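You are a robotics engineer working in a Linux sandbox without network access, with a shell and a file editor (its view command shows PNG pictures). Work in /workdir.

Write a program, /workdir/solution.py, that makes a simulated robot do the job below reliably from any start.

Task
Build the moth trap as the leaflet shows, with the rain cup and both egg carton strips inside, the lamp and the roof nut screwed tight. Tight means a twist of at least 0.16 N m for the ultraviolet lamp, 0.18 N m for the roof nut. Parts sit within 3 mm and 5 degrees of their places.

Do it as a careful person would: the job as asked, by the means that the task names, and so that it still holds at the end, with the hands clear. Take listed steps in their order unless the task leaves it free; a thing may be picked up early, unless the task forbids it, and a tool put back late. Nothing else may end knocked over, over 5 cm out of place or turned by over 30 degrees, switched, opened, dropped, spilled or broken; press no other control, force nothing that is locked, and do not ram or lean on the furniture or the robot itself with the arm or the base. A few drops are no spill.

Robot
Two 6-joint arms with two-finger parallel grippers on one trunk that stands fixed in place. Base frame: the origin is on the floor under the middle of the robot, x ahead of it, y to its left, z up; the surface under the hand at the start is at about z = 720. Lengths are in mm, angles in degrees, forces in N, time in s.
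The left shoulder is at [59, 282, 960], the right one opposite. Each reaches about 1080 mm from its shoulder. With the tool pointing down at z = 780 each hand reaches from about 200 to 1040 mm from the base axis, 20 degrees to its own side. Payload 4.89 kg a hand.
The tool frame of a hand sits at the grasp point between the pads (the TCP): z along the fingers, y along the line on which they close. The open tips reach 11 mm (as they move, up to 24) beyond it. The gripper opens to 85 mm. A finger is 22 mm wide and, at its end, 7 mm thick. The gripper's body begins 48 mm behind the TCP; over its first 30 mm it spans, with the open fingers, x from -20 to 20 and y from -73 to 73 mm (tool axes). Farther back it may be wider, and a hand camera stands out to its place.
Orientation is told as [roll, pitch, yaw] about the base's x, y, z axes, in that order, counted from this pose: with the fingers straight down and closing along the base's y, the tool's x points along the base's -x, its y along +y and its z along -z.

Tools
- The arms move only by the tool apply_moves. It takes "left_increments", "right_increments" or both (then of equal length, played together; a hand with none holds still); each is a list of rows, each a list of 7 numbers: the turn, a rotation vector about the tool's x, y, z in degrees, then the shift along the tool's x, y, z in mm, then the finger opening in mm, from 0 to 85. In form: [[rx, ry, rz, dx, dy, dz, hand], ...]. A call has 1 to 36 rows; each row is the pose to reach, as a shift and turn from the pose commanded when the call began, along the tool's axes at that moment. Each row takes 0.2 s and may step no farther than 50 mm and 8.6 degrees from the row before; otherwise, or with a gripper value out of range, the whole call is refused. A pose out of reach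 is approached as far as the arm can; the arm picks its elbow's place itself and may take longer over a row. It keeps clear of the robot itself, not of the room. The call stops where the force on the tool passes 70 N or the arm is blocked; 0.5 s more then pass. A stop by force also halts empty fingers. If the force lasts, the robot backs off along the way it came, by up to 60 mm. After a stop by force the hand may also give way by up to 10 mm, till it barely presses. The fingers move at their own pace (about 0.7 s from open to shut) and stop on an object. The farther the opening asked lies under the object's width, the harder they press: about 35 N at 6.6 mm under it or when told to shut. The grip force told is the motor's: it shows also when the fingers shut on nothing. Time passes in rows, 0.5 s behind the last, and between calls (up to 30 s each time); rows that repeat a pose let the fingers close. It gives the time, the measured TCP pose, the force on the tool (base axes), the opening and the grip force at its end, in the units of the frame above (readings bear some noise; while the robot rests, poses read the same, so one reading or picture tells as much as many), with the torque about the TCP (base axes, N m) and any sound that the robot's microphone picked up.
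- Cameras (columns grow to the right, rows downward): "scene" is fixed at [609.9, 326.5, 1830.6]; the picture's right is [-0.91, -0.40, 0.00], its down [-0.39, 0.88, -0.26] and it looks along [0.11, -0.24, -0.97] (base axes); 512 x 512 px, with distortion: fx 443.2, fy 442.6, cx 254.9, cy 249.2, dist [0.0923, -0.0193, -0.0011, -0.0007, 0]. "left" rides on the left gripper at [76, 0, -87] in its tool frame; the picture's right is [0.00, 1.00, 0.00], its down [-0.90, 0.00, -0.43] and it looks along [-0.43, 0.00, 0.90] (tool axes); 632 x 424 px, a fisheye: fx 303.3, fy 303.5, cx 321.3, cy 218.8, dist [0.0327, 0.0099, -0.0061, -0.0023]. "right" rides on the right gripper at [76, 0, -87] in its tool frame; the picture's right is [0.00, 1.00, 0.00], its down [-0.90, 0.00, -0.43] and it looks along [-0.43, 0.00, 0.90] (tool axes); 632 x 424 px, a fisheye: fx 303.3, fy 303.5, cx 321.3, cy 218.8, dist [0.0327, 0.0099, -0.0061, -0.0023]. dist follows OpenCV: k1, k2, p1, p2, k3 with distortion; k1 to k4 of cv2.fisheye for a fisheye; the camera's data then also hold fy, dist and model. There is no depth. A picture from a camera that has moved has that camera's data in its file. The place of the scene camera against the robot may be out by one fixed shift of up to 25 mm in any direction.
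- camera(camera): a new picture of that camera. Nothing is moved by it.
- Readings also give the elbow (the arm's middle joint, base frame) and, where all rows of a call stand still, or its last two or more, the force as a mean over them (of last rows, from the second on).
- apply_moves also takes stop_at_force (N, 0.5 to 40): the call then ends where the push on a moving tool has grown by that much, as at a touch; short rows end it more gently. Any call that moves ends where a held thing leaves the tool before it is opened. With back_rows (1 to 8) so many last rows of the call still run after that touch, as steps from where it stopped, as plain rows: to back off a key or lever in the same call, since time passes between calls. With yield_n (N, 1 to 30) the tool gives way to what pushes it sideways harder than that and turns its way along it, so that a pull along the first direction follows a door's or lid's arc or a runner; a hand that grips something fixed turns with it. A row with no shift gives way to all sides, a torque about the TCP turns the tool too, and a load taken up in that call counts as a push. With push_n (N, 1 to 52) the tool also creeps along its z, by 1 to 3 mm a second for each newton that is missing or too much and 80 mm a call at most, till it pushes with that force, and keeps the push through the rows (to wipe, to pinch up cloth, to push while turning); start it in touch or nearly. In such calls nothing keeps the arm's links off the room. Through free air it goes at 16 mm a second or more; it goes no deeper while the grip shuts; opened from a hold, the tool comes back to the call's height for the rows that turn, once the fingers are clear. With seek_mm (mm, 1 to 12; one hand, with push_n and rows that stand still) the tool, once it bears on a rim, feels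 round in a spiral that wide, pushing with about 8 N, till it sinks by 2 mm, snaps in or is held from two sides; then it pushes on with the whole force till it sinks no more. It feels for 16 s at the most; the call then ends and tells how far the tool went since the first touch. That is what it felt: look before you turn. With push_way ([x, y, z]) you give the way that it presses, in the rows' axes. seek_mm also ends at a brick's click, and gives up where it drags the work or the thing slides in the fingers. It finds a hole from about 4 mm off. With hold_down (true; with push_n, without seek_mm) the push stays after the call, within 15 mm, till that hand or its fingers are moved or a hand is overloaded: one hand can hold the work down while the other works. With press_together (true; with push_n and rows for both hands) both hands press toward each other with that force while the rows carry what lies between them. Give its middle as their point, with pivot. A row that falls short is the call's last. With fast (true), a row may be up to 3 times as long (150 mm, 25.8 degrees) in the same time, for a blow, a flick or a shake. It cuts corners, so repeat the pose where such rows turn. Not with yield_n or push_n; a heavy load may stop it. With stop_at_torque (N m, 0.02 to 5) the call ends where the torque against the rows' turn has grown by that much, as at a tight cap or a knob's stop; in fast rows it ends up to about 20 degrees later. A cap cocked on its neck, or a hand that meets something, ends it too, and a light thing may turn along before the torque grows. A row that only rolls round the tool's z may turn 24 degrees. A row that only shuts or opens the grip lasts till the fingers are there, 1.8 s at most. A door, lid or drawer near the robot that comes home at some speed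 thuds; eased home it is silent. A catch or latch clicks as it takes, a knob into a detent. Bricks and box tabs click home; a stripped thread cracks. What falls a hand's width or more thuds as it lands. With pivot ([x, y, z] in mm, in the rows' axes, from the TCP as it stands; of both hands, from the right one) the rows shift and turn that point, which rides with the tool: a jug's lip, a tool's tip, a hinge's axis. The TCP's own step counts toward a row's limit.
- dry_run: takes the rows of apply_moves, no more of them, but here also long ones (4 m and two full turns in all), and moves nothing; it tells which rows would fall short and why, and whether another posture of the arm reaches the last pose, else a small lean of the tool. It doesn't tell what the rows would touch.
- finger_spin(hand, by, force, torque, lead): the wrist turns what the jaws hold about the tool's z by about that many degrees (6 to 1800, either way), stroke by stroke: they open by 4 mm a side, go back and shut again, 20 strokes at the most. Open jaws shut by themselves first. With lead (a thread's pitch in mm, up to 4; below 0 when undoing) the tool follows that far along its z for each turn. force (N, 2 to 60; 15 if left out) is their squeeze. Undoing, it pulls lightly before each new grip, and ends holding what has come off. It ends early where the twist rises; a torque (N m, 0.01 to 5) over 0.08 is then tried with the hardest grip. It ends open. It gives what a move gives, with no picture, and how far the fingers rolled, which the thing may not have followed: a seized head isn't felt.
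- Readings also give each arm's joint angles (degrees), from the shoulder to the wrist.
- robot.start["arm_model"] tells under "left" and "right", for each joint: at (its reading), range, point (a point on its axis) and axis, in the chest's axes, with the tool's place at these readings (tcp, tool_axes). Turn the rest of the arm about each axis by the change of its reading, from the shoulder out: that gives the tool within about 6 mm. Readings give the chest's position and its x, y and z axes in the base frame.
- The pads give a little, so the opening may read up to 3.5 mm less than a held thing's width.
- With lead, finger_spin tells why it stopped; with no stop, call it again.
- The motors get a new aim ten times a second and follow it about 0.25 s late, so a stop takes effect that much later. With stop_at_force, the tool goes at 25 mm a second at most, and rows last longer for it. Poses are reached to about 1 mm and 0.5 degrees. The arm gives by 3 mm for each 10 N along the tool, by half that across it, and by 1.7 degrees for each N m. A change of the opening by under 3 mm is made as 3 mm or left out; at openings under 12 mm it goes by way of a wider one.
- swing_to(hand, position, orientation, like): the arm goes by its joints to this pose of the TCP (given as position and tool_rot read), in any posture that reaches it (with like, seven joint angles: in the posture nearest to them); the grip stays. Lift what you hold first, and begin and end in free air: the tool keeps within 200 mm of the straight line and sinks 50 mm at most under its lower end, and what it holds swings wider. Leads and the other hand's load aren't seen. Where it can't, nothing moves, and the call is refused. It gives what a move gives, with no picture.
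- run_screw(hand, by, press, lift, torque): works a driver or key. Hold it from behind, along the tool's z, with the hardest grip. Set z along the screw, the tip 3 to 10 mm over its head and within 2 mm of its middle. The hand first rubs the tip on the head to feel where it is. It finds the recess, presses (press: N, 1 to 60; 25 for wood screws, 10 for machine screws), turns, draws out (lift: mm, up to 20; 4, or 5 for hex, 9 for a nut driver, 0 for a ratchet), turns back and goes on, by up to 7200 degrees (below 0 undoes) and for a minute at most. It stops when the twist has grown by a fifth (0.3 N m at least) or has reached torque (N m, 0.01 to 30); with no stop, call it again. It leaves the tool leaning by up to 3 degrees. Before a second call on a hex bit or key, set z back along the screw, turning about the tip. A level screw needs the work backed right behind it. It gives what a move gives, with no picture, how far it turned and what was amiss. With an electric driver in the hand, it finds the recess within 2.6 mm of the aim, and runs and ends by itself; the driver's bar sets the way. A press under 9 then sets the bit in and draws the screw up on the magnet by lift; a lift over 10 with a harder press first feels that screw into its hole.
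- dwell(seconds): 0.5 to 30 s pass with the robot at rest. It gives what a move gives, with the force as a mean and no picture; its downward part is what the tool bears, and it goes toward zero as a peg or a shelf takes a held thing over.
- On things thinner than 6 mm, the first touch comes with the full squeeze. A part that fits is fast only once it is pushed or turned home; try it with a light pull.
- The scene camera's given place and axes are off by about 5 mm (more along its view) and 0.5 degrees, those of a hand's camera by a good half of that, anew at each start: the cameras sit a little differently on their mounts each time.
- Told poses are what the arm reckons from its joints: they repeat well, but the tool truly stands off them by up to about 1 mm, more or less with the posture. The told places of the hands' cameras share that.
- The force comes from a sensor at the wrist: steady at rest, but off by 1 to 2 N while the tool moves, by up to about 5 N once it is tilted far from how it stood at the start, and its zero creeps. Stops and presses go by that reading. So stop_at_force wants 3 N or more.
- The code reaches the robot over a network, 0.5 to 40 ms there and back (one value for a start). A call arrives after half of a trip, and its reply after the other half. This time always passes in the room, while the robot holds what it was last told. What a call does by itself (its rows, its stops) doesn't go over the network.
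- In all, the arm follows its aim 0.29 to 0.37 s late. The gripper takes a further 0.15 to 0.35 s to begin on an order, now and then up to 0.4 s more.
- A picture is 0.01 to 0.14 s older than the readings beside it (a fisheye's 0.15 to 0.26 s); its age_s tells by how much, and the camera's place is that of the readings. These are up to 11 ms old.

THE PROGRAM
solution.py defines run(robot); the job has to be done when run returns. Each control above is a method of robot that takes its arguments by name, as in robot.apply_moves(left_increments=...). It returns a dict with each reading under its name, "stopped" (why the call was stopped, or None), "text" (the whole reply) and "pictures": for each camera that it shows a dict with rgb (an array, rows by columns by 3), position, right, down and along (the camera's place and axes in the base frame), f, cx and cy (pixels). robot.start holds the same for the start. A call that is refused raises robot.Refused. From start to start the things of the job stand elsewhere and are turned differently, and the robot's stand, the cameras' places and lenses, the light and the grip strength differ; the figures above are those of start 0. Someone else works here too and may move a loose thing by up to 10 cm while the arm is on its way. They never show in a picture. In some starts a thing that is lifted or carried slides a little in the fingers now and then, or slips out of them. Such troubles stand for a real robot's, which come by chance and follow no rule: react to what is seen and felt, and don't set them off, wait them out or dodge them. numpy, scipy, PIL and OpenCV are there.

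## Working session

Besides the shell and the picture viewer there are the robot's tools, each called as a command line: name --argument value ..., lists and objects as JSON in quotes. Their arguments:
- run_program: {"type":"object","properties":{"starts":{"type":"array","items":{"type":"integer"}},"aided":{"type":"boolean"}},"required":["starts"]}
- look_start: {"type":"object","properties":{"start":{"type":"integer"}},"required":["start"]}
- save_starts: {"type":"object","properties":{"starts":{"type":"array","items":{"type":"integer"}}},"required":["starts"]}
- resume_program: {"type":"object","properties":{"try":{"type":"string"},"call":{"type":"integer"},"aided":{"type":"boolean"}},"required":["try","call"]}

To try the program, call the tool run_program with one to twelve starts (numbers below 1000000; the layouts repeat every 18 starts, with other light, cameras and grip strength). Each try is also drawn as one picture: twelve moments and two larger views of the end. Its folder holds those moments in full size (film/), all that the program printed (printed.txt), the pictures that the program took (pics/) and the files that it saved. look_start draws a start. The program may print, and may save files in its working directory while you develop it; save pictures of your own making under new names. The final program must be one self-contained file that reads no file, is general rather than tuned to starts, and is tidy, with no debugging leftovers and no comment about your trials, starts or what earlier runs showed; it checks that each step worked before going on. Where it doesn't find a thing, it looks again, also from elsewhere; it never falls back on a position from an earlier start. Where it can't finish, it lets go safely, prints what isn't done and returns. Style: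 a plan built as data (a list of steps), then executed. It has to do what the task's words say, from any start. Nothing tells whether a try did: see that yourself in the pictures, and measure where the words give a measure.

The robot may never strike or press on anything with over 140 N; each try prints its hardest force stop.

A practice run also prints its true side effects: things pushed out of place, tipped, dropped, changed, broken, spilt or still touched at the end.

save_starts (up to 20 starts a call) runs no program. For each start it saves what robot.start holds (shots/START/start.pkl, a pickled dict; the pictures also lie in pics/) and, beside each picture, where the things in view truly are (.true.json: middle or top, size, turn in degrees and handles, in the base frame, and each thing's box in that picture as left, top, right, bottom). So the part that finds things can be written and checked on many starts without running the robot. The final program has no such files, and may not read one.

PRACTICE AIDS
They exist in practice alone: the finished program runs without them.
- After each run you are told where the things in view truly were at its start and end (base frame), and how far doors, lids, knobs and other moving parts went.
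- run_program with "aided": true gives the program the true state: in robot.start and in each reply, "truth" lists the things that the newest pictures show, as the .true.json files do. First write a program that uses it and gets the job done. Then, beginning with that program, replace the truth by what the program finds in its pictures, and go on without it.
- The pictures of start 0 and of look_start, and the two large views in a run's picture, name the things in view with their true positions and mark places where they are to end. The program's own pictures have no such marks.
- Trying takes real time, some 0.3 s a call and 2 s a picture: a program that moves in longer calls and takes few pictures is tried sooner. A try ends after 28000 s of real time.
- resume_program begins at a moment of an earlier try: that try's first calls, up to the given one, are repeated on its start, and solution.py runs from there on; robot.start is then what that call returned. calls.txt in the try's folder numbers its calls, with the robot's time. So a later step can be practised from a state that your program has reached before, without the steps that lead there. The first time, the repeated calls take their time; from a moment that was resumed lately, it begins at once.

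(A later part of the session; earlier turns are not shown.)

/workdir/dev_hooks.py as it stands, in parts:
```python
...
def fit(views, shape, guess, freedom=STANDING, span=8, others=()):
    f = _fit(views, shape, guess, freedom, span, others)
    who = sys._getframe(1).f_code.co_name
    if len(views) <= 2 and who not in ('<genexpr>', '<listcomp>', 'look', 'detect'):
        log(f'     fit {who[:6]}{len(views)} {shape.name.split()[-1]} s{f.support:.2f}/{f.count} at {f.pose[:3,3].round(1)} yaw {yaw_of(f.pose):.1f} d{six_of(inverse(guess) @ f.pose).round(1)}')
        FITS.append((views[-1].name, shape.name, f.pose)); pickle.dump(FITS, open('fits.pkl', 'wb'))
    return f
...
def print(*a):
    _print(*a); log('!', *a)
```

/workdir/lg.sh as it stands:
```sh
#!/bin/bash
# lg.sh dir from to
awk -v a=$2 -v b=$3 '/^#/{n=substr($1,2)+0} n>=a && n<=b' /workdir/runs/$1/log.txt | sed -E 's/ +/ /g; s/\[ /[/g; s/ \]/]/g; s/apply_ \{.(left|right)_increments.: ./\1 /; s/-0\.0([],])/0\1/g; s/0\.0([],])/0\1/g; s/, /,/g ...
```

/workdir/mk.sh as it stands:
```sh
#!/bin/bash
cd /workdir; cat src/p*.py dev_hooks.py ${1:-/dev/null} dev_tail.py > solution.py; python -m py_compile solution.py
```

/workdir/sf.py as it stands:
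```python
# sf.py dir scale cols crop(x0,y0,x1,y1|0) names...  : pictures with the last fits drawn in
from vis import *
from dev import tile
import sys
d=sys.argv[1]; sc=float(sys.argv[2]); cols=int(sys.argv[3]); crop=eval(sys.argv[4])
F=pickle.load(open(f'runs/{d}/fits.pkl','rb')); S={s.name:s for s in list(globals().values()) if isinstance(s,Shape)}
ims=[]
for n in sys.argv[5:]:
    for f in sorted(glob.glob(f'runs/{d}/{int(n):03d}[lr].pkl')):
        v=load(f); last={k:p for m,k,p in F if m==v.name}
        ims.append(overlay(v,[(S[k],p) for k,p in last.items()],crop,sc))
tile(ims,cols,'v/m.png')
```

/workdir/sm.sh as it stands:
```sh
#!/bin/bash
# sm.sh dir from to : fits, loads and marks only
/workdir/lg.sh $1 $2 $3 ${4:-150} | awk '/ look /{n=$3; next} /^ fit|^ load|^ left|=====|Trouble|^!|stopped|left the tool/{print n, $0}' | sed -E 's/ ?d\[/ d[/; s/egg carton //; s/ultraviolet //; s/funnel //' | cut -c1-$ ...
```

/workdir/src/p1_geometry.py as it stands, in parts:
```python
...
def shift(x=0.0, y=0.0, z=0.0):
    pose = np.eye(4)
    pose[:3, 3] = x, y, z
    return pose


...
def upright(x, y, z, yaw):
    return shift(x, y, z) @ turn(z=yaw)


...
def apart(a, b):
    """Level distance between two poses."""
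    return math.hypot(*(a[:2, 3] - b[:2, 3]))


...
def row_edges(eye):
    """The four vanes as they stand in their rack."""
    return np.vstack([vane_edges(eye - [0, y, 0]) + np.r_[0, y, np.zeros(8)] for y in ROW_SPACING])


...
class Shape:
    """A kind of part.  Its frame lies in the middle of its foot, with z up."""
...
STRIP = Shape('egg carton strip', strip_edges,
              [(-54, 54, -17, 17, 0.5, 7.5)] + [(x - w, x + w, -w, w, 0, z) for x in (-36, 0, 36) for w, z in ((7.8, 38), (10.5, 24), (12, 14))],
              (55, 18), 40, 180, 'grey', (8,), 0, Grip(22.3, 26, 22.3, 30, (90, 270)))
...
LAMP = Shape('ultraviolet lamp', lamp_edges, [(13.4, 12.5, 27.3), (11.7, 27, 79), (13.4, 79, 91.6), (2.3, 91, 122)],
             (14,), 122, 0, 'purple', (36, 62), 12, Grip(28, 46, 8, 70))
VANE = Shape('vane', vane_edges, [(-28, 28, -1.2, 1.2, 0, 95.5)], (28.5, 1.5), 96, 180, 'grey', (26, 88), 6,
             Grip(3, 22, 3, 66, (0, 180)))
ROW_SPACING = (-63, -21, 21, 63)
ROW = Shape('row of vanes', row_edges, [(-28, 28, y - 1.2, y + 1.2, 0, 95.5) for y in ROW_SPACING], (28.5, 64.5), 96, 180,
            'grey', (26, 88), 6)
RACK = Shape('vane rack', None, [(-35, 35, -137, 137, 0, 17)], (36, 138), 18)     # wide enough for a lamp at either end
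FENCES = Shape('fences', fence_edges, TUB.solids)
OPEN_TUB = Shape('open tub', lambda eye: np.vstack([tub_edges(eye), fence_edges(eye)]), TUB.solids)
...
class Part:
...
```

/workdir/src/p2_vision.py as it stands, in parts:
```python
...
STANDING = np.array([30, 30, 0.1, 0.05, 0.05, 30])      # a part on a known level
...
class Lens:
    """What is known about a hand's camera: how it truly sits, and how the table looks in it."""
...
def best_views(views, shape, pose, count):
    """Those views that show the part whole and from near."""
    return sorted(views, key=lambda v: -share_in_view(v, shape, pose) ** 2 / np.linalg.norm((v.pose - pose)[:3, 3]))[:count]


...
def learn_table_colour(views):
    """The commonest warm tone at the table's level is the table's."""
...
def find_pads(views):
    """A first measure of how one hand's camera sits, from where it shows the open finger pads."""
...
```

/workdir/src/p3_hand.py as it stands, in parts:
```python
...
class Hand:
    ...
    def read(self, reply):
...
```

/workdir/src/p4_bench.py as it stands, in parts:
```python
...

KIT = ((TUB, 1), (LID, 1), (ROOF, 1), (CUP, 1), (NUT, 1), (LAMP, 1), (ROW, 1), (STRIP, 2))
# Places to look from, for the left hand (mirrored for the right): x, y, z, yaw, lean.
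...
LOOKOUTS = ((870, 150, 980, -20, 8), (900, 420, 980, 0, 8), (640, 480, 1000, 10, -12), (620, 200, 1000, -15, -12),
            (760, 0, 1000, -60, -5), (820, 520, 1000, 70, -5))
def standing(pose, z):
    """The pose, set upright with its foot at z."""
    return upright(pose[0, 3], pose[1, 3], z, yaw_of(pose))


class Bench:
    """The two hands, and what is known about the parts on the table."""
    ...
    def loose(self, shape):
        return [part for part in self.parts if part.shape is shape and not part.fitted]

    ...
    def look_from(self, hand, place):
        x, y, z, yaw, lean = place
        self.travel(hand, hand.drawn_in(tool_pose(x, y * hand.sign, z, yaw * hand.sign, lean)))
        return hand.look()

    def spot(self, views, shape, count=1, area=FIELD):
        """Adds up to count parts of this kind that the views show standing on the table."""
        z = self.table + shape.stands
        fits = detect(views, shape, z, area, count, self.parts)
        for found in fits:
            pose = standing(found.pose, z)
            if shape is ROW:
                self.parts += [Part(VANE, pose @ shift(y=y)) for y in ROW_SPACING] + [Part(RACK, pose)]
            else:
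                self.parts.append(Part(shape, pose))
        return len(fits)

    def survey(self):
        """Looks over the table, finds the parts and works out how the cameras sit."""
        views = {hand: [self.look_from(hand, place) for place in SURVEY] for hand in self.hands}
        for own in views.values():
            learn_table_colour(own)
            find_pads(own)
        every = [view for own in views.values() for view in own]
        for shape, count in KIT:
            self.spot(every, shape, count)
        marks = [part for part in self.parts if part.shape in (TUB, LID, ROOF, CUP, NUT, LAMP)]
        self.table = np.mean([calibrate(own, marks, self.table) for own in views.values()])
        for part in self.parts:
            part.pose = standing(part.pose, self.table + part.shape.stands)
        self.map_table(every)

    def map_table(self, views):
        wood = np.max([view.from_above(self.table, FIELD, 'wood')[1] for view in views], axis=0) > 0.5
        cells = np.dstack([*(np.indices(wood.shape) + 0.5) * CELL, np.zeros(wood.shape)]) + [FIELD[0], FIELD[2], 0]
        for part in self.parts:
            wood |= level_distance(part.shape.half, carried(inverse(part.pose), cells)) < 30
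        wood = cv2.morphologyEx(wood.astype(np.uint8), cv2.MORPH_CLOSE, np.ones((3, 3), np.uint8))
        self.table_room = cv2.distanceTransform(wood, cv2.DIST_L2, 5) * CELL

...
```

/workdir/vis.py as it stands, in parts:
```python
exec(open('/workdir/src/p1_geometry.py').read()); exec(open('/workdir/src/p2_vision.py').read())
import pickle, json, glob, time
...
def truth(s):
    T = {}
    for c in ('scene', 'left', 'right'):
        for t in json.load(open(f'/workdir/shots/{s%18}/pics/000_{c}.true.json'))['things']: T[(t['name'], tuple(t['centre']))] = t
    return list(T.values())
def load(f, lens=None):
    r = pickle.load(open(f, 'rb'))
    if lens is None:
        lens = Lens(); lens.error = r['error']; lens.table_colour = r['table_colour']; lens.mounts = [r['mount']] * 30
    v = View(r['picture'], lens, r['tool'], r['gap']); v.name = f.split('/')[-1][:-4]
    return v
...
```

View /workdir/v/m.png

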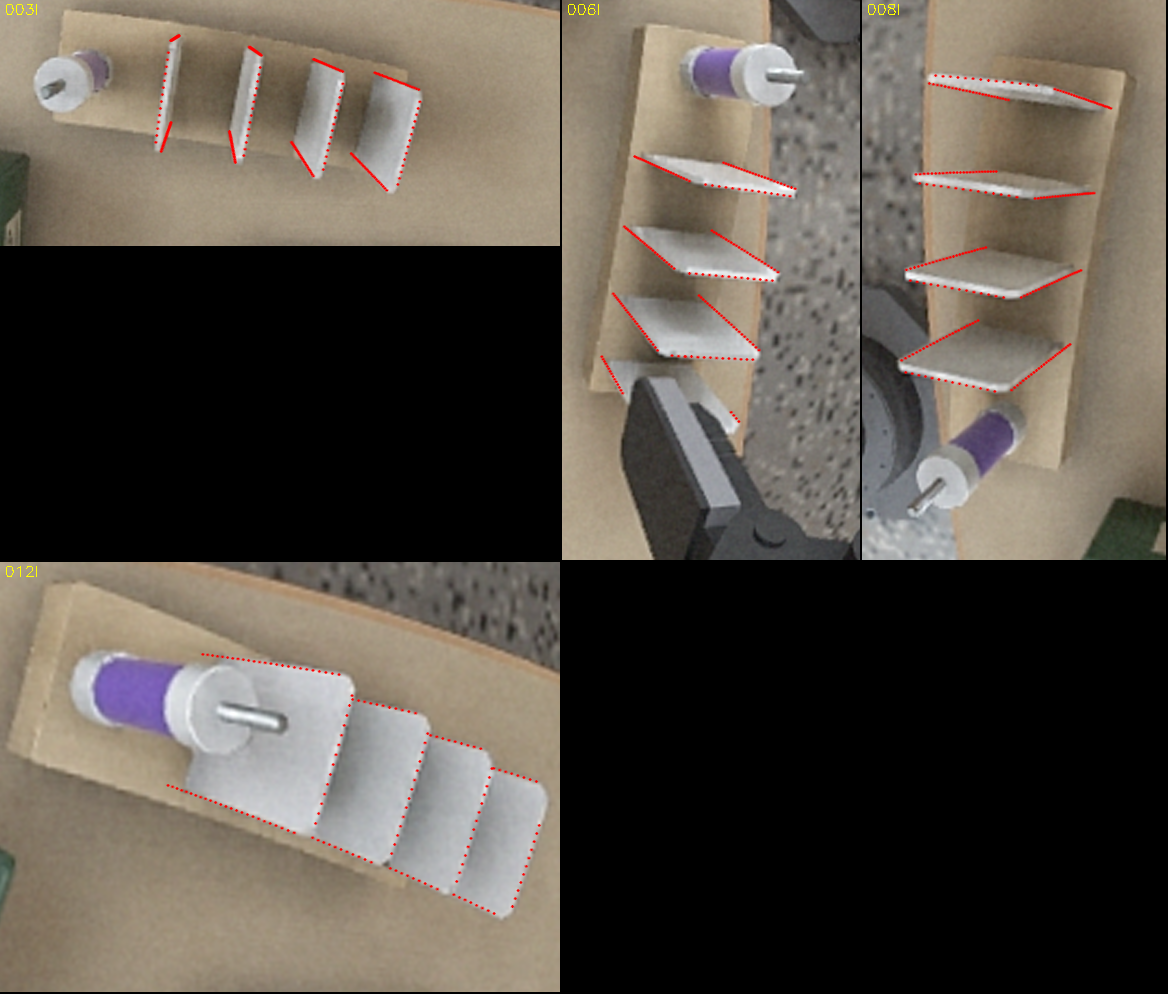

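```bash
cd /workdir && python - <<'E'
s=open('src/p1_geometry.py').read()
s=s.replace("""ROW_SPACING = (-63, -21, 21, 63)
ROW = Shape('row of vanes', row_edges, [(-28, 28, y - 1.2, y + 1.2, 0, 95.5) for y in ROW_SPACING], (28.5, 64.5), 96, 180,
            'grey', (26, 88), 6)
RACK = Shape('vane rack', None, [(-35, 35, -137, 137, 0, 17)], (36, 138), 18)     # wide enough for a lamp at either end
""","""RACK_SLOTS, RACK_SOCKET = (-36, 6, 48, 90), -88       # where the vanes and the lamp stand along the rack
RACK = Shape('vane rack', None, [(-35, 35, -109, 109, 0, 23)], (36, 110), 24)
ROW = Shape('row of vanes', row_edges, [(-28, 28, y - 1.2, y + 1.2, 0, 95.5) for y in RACK_SLOTS])
""").replace("for y in ROW_SPACING])","for y in RACK_SLOTS])")
open('src/p1_geometry.py','w').write(s)
s=open('src/p4_bench.py').read()
s=s.replace("(LAMP, 1), (ROW, 1), (STRIP, 2))","(LAMP, 1), (STRIP, 2))")
s=s.replace("""        for found in fits:
            pose = standing(found.pose, z)
            if shape is ROW:
                self.parts += [Part(VANE, pose @ shift(y=y)) for y in ROW_SPACING] + [Part(RACK, pose)]
            else:
                self.parts.append(Part(shape, pose))
        return len(fits)
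""","""        self.parts += [Part(shape, standing(found.pose, z)) for found in fits]
        return len(fits)

    def spot_rack(self, views, lamp):
        \"\"\"Adds the rack and its vanes, which stand in a row beside the lamp.\"\"\"
        z = self.table + VANE.stands
        guesses = [upright(*lamp.pose[:2, 3], z, yaw) @ shift(y=-RACK_SOCKET) for yaw in range(0, 360, 4)]
        found = max((fit(best_views(views, ROW, guess, 2), ROW, guess, STANDING, 5, [lamp]) for guess in guesses),
                    key=lambda f: f.support * f.score)
        if found.good and apart(found.pose @ shift(y=RACK_SOCKET), lamp.pose) < 8:
            self.parts += [Part(VANE, standing(found.pose, z) @ shift(y=y)) for y in RACK_SLOTS]
            self.parts.append(Part(RACK, standing(found.pose, self.table)))

    def spot_kit(self, views):
        \"\"\"Adds what the views show of the parts that are still missing; tells whether all are known.\"\"\"
        for shape, count in KIT:
            if len(self.loose(shape)) < count:
                self.spot(views, shape, count - len(self.loose(shape)))
        if self.loose(LAMP) and not self.loose(RACK):
            self.spot_rack(views, self.loose(LAMP)[0])
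        return bool(self.loose(RACK)) and all(len(self.loose(shape)) == count for shape, count in KIT)
""")
s=s.replace("""        for shape, count in KIT:
            self.spot(every, shape, count)
        marks""","""        self.spot_kit(every)
        marks""")
s=s.replace("""        self.map_table(every)
""","""        for place, hand in [(place, hand) for place in LOOKOUTS for hand in self.hands]:
            if self.spot_kit(every):
                break
            every.append(self.look_from(hand, place))
        self.map_table(every)
""")
open('src/p4_bench.py','w').write(s)
E
./mk.sh x1.py; cat > t1.py <<'E'
from vis import *
exec(open('src/p3_hand.py').read()); exec(open('src/p4_bench.py').read())
import sys
for d in sys.argv[1:]:
    s=int(d.split('start')[1]); t0 = time.time(); V = {}
    class R: start=pickle.load(open('shots/0/start.pkl','rb'))
    b=Bench(R())
    for a in 'lr':
        lens = Lens(); V[a] = [load(f, lens) for f in sorted(glob.glob(f'runs/{d}/*{a}.pkl'))[:4]]
        learn_table_colour(V[a]); find_pads(V[a])
    views = V['l'] + V['r']; T = truth(s); print(d,b.spot_kit(views),end=' ')
    for p in b.parts:
        t = min((t for t in T if t['name'].endswith(p.shape.name)), key=lambda t: np.hypot(*(p.pose[:2, 3] - t['centre'][:2])))
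        print(f'{p.shape.name[-4:]} {np.hypot(*(p.pose[:2,3]-t["centre"][:2])):.1f}', end=' ')
    print(' t', round(time.time() - t0, 1))
E
cd /workdir; (python t1.py 007_start{0,1,2,3,4,14} & python t1.py 007_start{5,6,7,15} 020_start8 017_start8; wait)
```

```text
007_start5 True tub 1.0  lid 0.4 roof 0.3  cup 0.5  nut 1.4 lamp 0.4 trip 0.7 trip 2.5 vane 0.5 vane 0.5 vane 1.0 vane 0.9 rack 0.1  t 19.8
007_start6 True tub 0.5  lid 0.6 roof 1.0  cup 1.1  nut 0.9 lamp 0.6 trip 1.0 trip 1.4 vane 0.1 vane 0.5 vane 0.8 vane 0.9 rack 0.3  t 20.6
007_start7 True tub 1.9  lid 1.3 roof 1.3  cup 0.4  nut 0.8 lamp 0.2 trip 1.5 trip 2.3 vane 1.3 vane 0.3 vane 0.6 vane 0.7 rack 0.6  t 20.1
007_start15 True tub 0.3  lid 0.9 roof 4.2  cup 2.7  nut 3.6 lamp 0.6 trip 4.3 trip 3.4 vane 0.3 vane 0.3 vane 0.3 vane 0.5 rack 0.2  t 19.9
020_start8 True tub 1.5  lid 1.4 roof 1.8  cup 1.1  nut 1.3 lamp 1.2 trip 1.3 trip 0.7 vane 1.4 vane 1.8 vane 1.3 vane 1.6 rack 1.9  t 20.8
017_start8 True tub 1.3  lid 0.5 roof 1.7  cup 1.3  nut 1.5 lamp 1.4 trip 1.2 trip 1.7 vane 0.9 vane 1.4 vane 0.9 vane 1.3 rack 1.4  t 20.4
007_start0 True tub 0.4  lid 0.2 roof 1.0  cup 0.6  nut 0.4 lamp 0.5 trip 0.9 trip 1.0 vane 0.5 vane 0.8 vane 0.6 vane 1.4 rack 1.0  t 20.3
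007_start1 True tub 5.1  lid 1.8 roof 1.3  cup 1.0  nut 0.1 lamp 2.3 trip 0.5 trip 0.8 vane 1.1 vane 1.2 vane 2.0 vane 2.0 rack 1.7  t 20.6
007_start2 True tub 1.1  lid 0.8 roof 0.7  cup 0.7  nut 0.5 lamp 1.0 trip 0.8 trip 0.5 vane 0.5 vane 0.9 vane 1.0 vane 0.6 rack 0.9  t 20.9
007_start3 True tub 1.4  lid 0.9 roof 1.2  cup 0.9  nut 1.4 lamp 0.9 trip 0.9 trip 0.9 vane 1.0 vane 0.8 vane 0.7 vane 0.8 rack 1.0  t 20.6
007_start4 True tub 2.5  lid 0.6 roof 1.5  cup 1.5  nut 1.2 lamp 1.3 trip 0.2 trip 1.4 vane 1.6 vane 1.5 vane 1.5 vane 0.9 rack 1.6  t 20.5
007_start14 True tub 2.0  lid 1.1 roof 0.7  cup 1.5  nut 1.1 lamp 0.9 trip 0.7 trip 0.6 vane 0.8 vane 1.2 vane 1.7 vane 1.2 rack 0.9  t 19.8
```

run_program --starts '[8]' --aided true

```text
start 8: the program ran to its end; ended at 534 s after 303 calls; force stops 0; side effects: trap vane is still touched; picture: runs/021_start8/film.png
truly, at the start (base frame, mm): moth trap tub middle [759.0, 114.0, 757.0], turned -11.0 degrees; egg carton strip middle [661.0, -71.0, 740.0], turned -2.0 degrees; egg carton strip middle [706.0, -293.0, 740.0], turned 104.0 degrees; rain cup middle [680.0, -133.0, 737.0], turned 72.0 degrees; funnel lid middle [859.0, 449.0, 748.0], turned 179.0 degrees; vane middle [658.0, 446.0, 774.0], turned -99.0 degrees; vane middle [651.0, 405.0, 774.0], turned -99.0 degrees; vane middle [644.0, 363.0, 774.0], turned -99.0 degrees; vane middle [637.0, 322.0, 774.0], turned -99.0 degrees; rain roof middle [960.0, -156.0, 730.0], turned -3.0 degrees; ultraviolet lamp middle [629.0, 271.0, 793.0], turned -99.0 degrees; roof nut middle [892.0, -301.0, 728.0], turned -93.0 degrees; vane rack middle [643.0, 357.0, 732.0], turned -99.0 degrees
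truly, at the end (base frame, mm): moth trap tub middle [744.0, 95.0, 757.0], turned -17.0 degrees; egg carton strip middle [661.0, -71.0, 740.0], turned -2.0 degrees; egg carton strip middle [706.0, -293.0, 740.0], turned 104.0 degrees; rain cup middle [680.0, -133.0, 737.0], turned 72.0 degrees; funnel lid middle [744.0, 95.0, 796.0], turned 163.0 degrees; vane middle [658.0, 447.0, 774.0], turned -100.0 degrees; vane middle [821.0, 74.0, 941.0], turned -107.0 degrees; vane middle [759.0, 144.0, 846.0], turned -17.0 degrees; vane middle [795.0, 82.0, 846.0], turned -107.0 degrees; rain roof middle [960.0, -156.0, 730.0], turned -3.0 degrees; ultraviolet lamp middle [744.0, 95.0, 873.0], turned -116.0 degrees; roof nut middle [892.0, -301.0, 728.0], turned -93.0 degrees; leaflet middle [1130.0, 215.0, 853.0], turned -92.0 degrees; vane rack middle [643.0, 358.0, 732.0], turned -100.0 degrees
vane: the left arm fell short of its aim
vane: the left arm fell short of its aim
vane: the left arm fell short of its aim
vane: the left arm fell short of its aim
```

```bash
cd /workdir && d=$(ls runs|tail -1); echo $d; ./sm.sh $d 100 900 400 | grep -v '#' | grep -v -E 'refine1|shut_o' | sed -n '/in state/,$p'; ./lg.sh $d 160 900 420 | grep -E 'finger |push_n' | sed -E 's/^(#[0-9]+).*-> /\1 /'
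```

```text
021_start8
137l ===== in state 139
143l  fit follow1 vane s0.77/43 at [637.1 321.5 725.4] yaw -9.5 d[0.7 -1.4 0. 0. 0. -0.]
146l  fit refine2 vane s0.84/97 at [637.1 321.7 725.9] yaw -9.6 d[0. 0.2 0.4 0. -0. -0.]
155l ! slid [-0.06 0.09 -16.55]
155l  fit follow1 lid s0.95/216 at [744.2 95. 768.3] yaw -16.6 d[-1.4 -0.4 0.1 -0. -0. -5.7]
158l  fit refine2 lid s0.96/481 at [744.3 95.4 768.5] yaw -16.7 d[-0. 0.4 0.3 -0. -0. -0.1]
158l ! vane [0.37 0.56 16.62 -0.01 -0.41 0.]
158l ===== over state 160
158l ! trace [(15.7:-1 13.9:0 12.5:-1 10.7:-1 9.5:-1 7.6:-1 6.5:-1 4.7:-1 3.7:-1 2.9:1 2.8:3 2.7:6 2.8:8 2.6:12 2.6:14 2.6:16 2.5:20 1.8:21 0.1:21 -1.4:21 -2.5:21 -3.9:20 -5.5:21 -6.9:21 -8.8:21 -10.4:21 -11.3:21 -13.2:21 -14.6:20 -15.7:21 -18.1:21 -19.8:21 -21.4:21 -22.9:21 -24.0:20 -25.7:21 -27.0:21 -28.8:21 -30.4:21 -31.7:21)]
204l ! truth [('tub',[744.0,95.0,757.0],-17.0,0),('vane',[658.0,446.0,774.0],-99.0,0),('vane',[651.0,405.0,774.0],-99.0,0),('vane',[644.0,363.0,774.0],-99.0,0),('vane',[794.0,83.0,846.0],-107.0,3)]
204l ===== vane state 204
208l  fit follow1 vane s1.00/56 at [644. 363.7 725.4] yaw -9.6 d[0.6 -0.6 0. -0. 0. -0.1]
211l  fit refine2 vane s0.94/109 at [643.9 363.1 726.4] yaw -9.8 d[-0. -0.6 1. -0. 0. -0.1]
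220l  fit follow1 lid s0.96/222 at [744.4 96.1 768.5] yaw -16.6 d[-0.1 0.7 -0. -0. 0. 0.1]
223l  fit refine2 lid s0.95/465 at [744.5 95.9 768.5] yaw -16.6 d[0.1 -0.2 -0.1 -0. 0. 0.]
223l ! vane [-0.48 0.15 16.42 0.11 -0.1 0.33]
223l ===== over state 225
223l ! trace [(15.2:-1 13.5:-1 11.8:-1 10.5:0 9.4:0 8.9:3 6.4:0 4.6:-1 3.4:0 1.4:0 0.5:0 -1.7:0 -2.1:2 -2.1:4 -2.1:8 -2.1:10 -2.2:14 -2.2:15 -2.2:20 -2.2:21 -4.0:21 -5.2:21 -6.9:21 -8.5:21 -9.7:20 -11.1:21 -13.1:21 -14.4:21 -16.1:21 -17.3:20 -18.7:21 -20.2:20 -21.7:20 -23.9:21 -25.2:20 -26.5:21 -27.7:20 -29.9:21 -31.1:21 -32.2:21)]
269l ! truth [('tub',[744.0,95.0,757.0],-17.0,0),('vane',[658.0,446.0,774.0],-99.0,0),('vane',[651.0,405.0,774.0],-99.0,0),('vane',[759.0,144.0,846.0],-17.0,0),('vane',[794.0,82.0,846.0],-107.0,3)]
269l ===== vane state 269
273l  fit follow1 vane s1.00/56 at [650.8 405. 725.4] yaw -9.6 d[0.5 -0.8 0. -0. 0. -0.]
276l  fit refine2 vane s0.97/112 at [650.8 404.9 725.9] yaw -9.7 d[-0. -0.1 0.5 0. 0. -0.1]
280l ! vane: the left arm fell short of its aim
280l ! vane: the left arm fell short of its aim
280l ! vane: the left arm fell short of its aim
280l ! vane: the left arm fell short of its aim
```

```bash
cd /workdir && ./lg.sh 021_start8 279 290 420; ./lg.sh 021_start8 120 138 300 | grep -E 'truth|finger'; ./lg.sh 021_start8 149 155 200;  python sf.py 021_start8 1.0 2 0 150 155 158 204 220 269
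```

```text
#279 t502 left 2r [0,0,0,0,0,0,0]'} -> p[650.2 405.1 816.4] rot[0.2 -0.2 -9.8] F[-0.5 -1.3 -0.7] T[0. -0.05 0.] gap2.8 gf20.8 
#280 look 280l
 fit shut_o1 vane s0.72/18 at [650.9 405.2 730.8] yaw -9.8 d[-0. -0. 4.8 0. -0. 0.]
#281 t504 left 7r [0,0,0,-0.1,0.1,-30,0]','stop_at_force': 40} -> p[650.8 405.3 846.9] rot[0.3 -0.2 -9.9] F[-0.6 -0.8 -1.3] T[0.12 -0.1 -0.03] gap2.8 gf20.6 
#282 t506 left 6r [0,0,0,-0.7,1.0,-195.9,0]'} -> p[651.2 405.4 1042.9] rot[0.3 -0.2 -9.9] F[0.6 -0.1 -1.5] T[0.03 0.07 -0.03] gap2.8 gf21.2 
#283 t509 left 10r [0.1,0,6.7,-221.6,-296.7,-0.7,0]'} -> p[818.6 75.3 1042.2] rot[0.3 0. -16.7] F[-0.7 -0.3 -0.6] T[0.06 -0.11 -0.01] gap2.8 gf21.0 
#284 t510 left 4r [0.1,-0.2,-0.1,0,-0.9,106.4,0]'} -> p[818.9 74. 947.6] rot[0.3 -1. -16.7] F[0.9 0.1 21.9] T[0.03 -0.04 -0.01] gap2.8 gf21.0 
#285 t512 left 2r [0.1,0.8,-0.1,0.9,0.8,11.7,0]'} -> p[819.9 74.7 942.2] rot[-0.1 -0.3 -16.7] F[2. 0. 32.7] T[0.07 -0.05 -0.01] gap2.8 gf21.0 
! vane: the left arm fell short of its aim
#286 t513 left 4r [0,0,0,-0.2,-0.1,-30,0]'} -> p[818.5 75.4 953.7] rot[-0.2 0.8 -16.7] F[-0.6 0. -1.3] T[0. -0.09 -0.02] gap2.8 gf20.9 
#287 t514 left 3r [-0.1,-1.1,0,-1.3,-0.3,-18.5,0]'} -> p[819.5 74.5 972.9] rot[-0.1 -0.3 -16.7] F[-0.3 0.7 -1.9] T[-0.09 -0.05 -0.03] gap2.8 gf21.4 
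#288 t515 left 2r [0,0,0,-0.2,-0.1,-31.9,0]'} -> p[819.5 74.5 1004.2] rot[-0.1 -0.4 -16.7] F[0.2 -0.2 -1.5] T[0.04 0.02 -0.02] gap2.8 gf20.5 
#289 t516 left 2r [-0.3,0.2,-0.1,1.1,0.2,-0.6,0]'} -> p[818.7 75. 1005.2] rot[-0.1 -0.4 -16.7] F[-0.1 0.1 -1.2] T[0. -0.03 -0.02] gap2.8 gf21.4 
#290 t518 left 3r [-0.3,0.2,-0.1,0.7,0,69.4,0]'} -> p[818.8 75.6 942.] rot[0.6 -0.4 -16.2] F[-0.9 1.1 11.4] T[-0.08 -0.11 -0.01] gap2.8 gf20.9 
! truth [('tub',[744.0,95.0,757.0],-11.0,0),('lid',[745.0,96.0,796.0],169.0,0),('lamp',[745.0,96.0,882.0],-111.0,0)]
! truth [('tub',[744.0,95.0,757.0],-11.0,0),('lamp',[745.0,96.0,881.0],153.0,0)]
#126 t230 finger {'hand': 'left','by': 360,'force': 20,'torque': 0.25,'lead': 3} -> p[745.7 95.4 912.7] rot[-0.3 0.3 -106.8] F[-0.4 -0.7 -1.6] T[0.11 -0.05 -0.02] gap41.2 gf0.0 fingers rolled: 360.0; strokes: 3
! truth [('tub',[745.0,95.0,757.0],-11.0,0),('lamp',[746.0,95.0,878.0],153.0,0)]
#128 t260 finger {'hand': 'left','by': 360,'force': 20,'torque': 0.25,'lead': 3} -> p[745.6 95. 910.2] rot[-0.1 0.5 -106.6] F[-0.4 -0.4 -0.9] T[0.08 -0.06 0.] gap41.2 gf0.2 fingers rolled: 360.0; strokes: 3
! truth [('tub',[745.0,95.0,757.0],-11.0,0),('lamp',[746.0,96.0,875.0],154.0,0)]
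#130 t295 finger {'hand': 'left','by': 360,'force': 20,'torque': 0.25,'lead': 3} -> p[745.8 95.9 907.8] rot[0.7 0.8 -9.2] F[-0.8 -0.1 -0.8] T[0.02 -0.13 -0.01] gap41.2 gf0.0 fingers rolled: 258.0; strokes: 4; stopped: the twist at the wrist rose to the torque asked for
! truth [('tub',[744.0,96.0,757.0],-12.0,0),('lamp',[745.0,96.0,873.0],-111.0,0)]
#132 t308 finger {'hand': 'left','by': 360,'force': 20,'torque': 0.25,'lead': 3} -> p[745.5 95.8 907.7] rot[0.5 0.9 -11.1] F[-1.1 -0.2 -0.7] T[0.03 -0.16 -0.02] gap41.2 gf0.0 fingers rolled: 0.0; strokes: 2; stopped: the twist at the wrist rose to the torque asked for
! truth [('tub',[744.0,96.0,757.0],-13.0,0),('lamp',[745.0,96.0,873.0],-113.0,0)]
#134 t320 finger {'hand': 'left','by': 360,'force': 20,'torque': 0.25,'lead': 3} -> p[745.3 95.6 907.5] rot[0.3 0.9 -12.9] F[0.4 -0.6 -1.] T[0.09 0.06 0.] gap41.2 gf0.0 fingers rolled: 0.0; strokes: 2; stopped: the twist at the wrist rose to the torque asked for
! truth [('tub',[744.0,95.0,757.0],-16.0,0),('lamp',[745.0,96.0,873.0],-115.0,0)]
#136 t333 finger {'hand': 'left','by': 360,'force': 20,'torque': 0.25,'lead': 3} -> p[745. 95.2 907.5] rot[0.2 0.9 -15.1] F[-0.4 -0.1 -0.9] T[0.02 -0.05 -0.01] gap41.2 gf0.1 fingers rolled: 0.0; strokes: 2; stopped: the twist at the wrist rose to the torque asked for
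! truth [('tub',[744.0,95.0,757.0],-17.0,0),('lamp',[744.0,96.0,873.0],-116.0,0)]
#149 t349 left 2r [0,0,0,0,0,0,0]'} -> p[637.3 321.8 815.8] rot[-0.2 -0.1 -9.6] F[-0.4 0.3 -0.7] T[0.05 -0.08 0.] gap2.8 gf20.4 
#150 look 150l
 fit shut_o1 vane s0.96/22 at [637.1 321.5 721.7] yaw -9.6 d[0. 0. -4.2 -0. 0. -0.]
#151 t352 left 7r [0,0,0,-0.1,-0.1,-30,0]','stop_at_force': 40} -> p[636.9 322. 845.8] rot[-0.2 -0.1 -9.6] F[-0.3 -0.4 -1.6] T[0.07 -0.05 -0.01] gap2.8 gf21.0 
#152 t353 left 6r [0,0,0,-0.3,-0.7,-196.4,0]'} -> p[636.9 322.2 1042.2] rot[-0.2 0. -9.6] F[-0.5 -0.2 -2.1] T[0.04 -0.08 -0.02] gap2.8 gf20.8 
#153 t356 left 8r [0,-0.1,1.3,-221.8,-206.9,0.7,0]'} -> p[822.5 82.2 1042.5] rot[0. 0. -10.5] F[-0.7 -0.6 -0.6] T[0.09 -0.1 -0.01] gap2.8 gf20.7 
#154 t357 left 4r [0.2,-0.1,0.4,1.2,-1.3,107.3,0]'} -> p[821.5 80.4 936.2] rot[-0.5 -0.3 -11.] F[0.2 -0.3 -0.8] T[0.06 0.03 -0.01] gap2.8 gf20.7 
#155 look 155l
! slid [-0.06 0.09 -16.55]
 fit follow1 lid s0.95/216 at [744.2 95. 768.3] yaw -16.6 d[-1.4 -0.4 0.1 -0. -0. -5.7]
```

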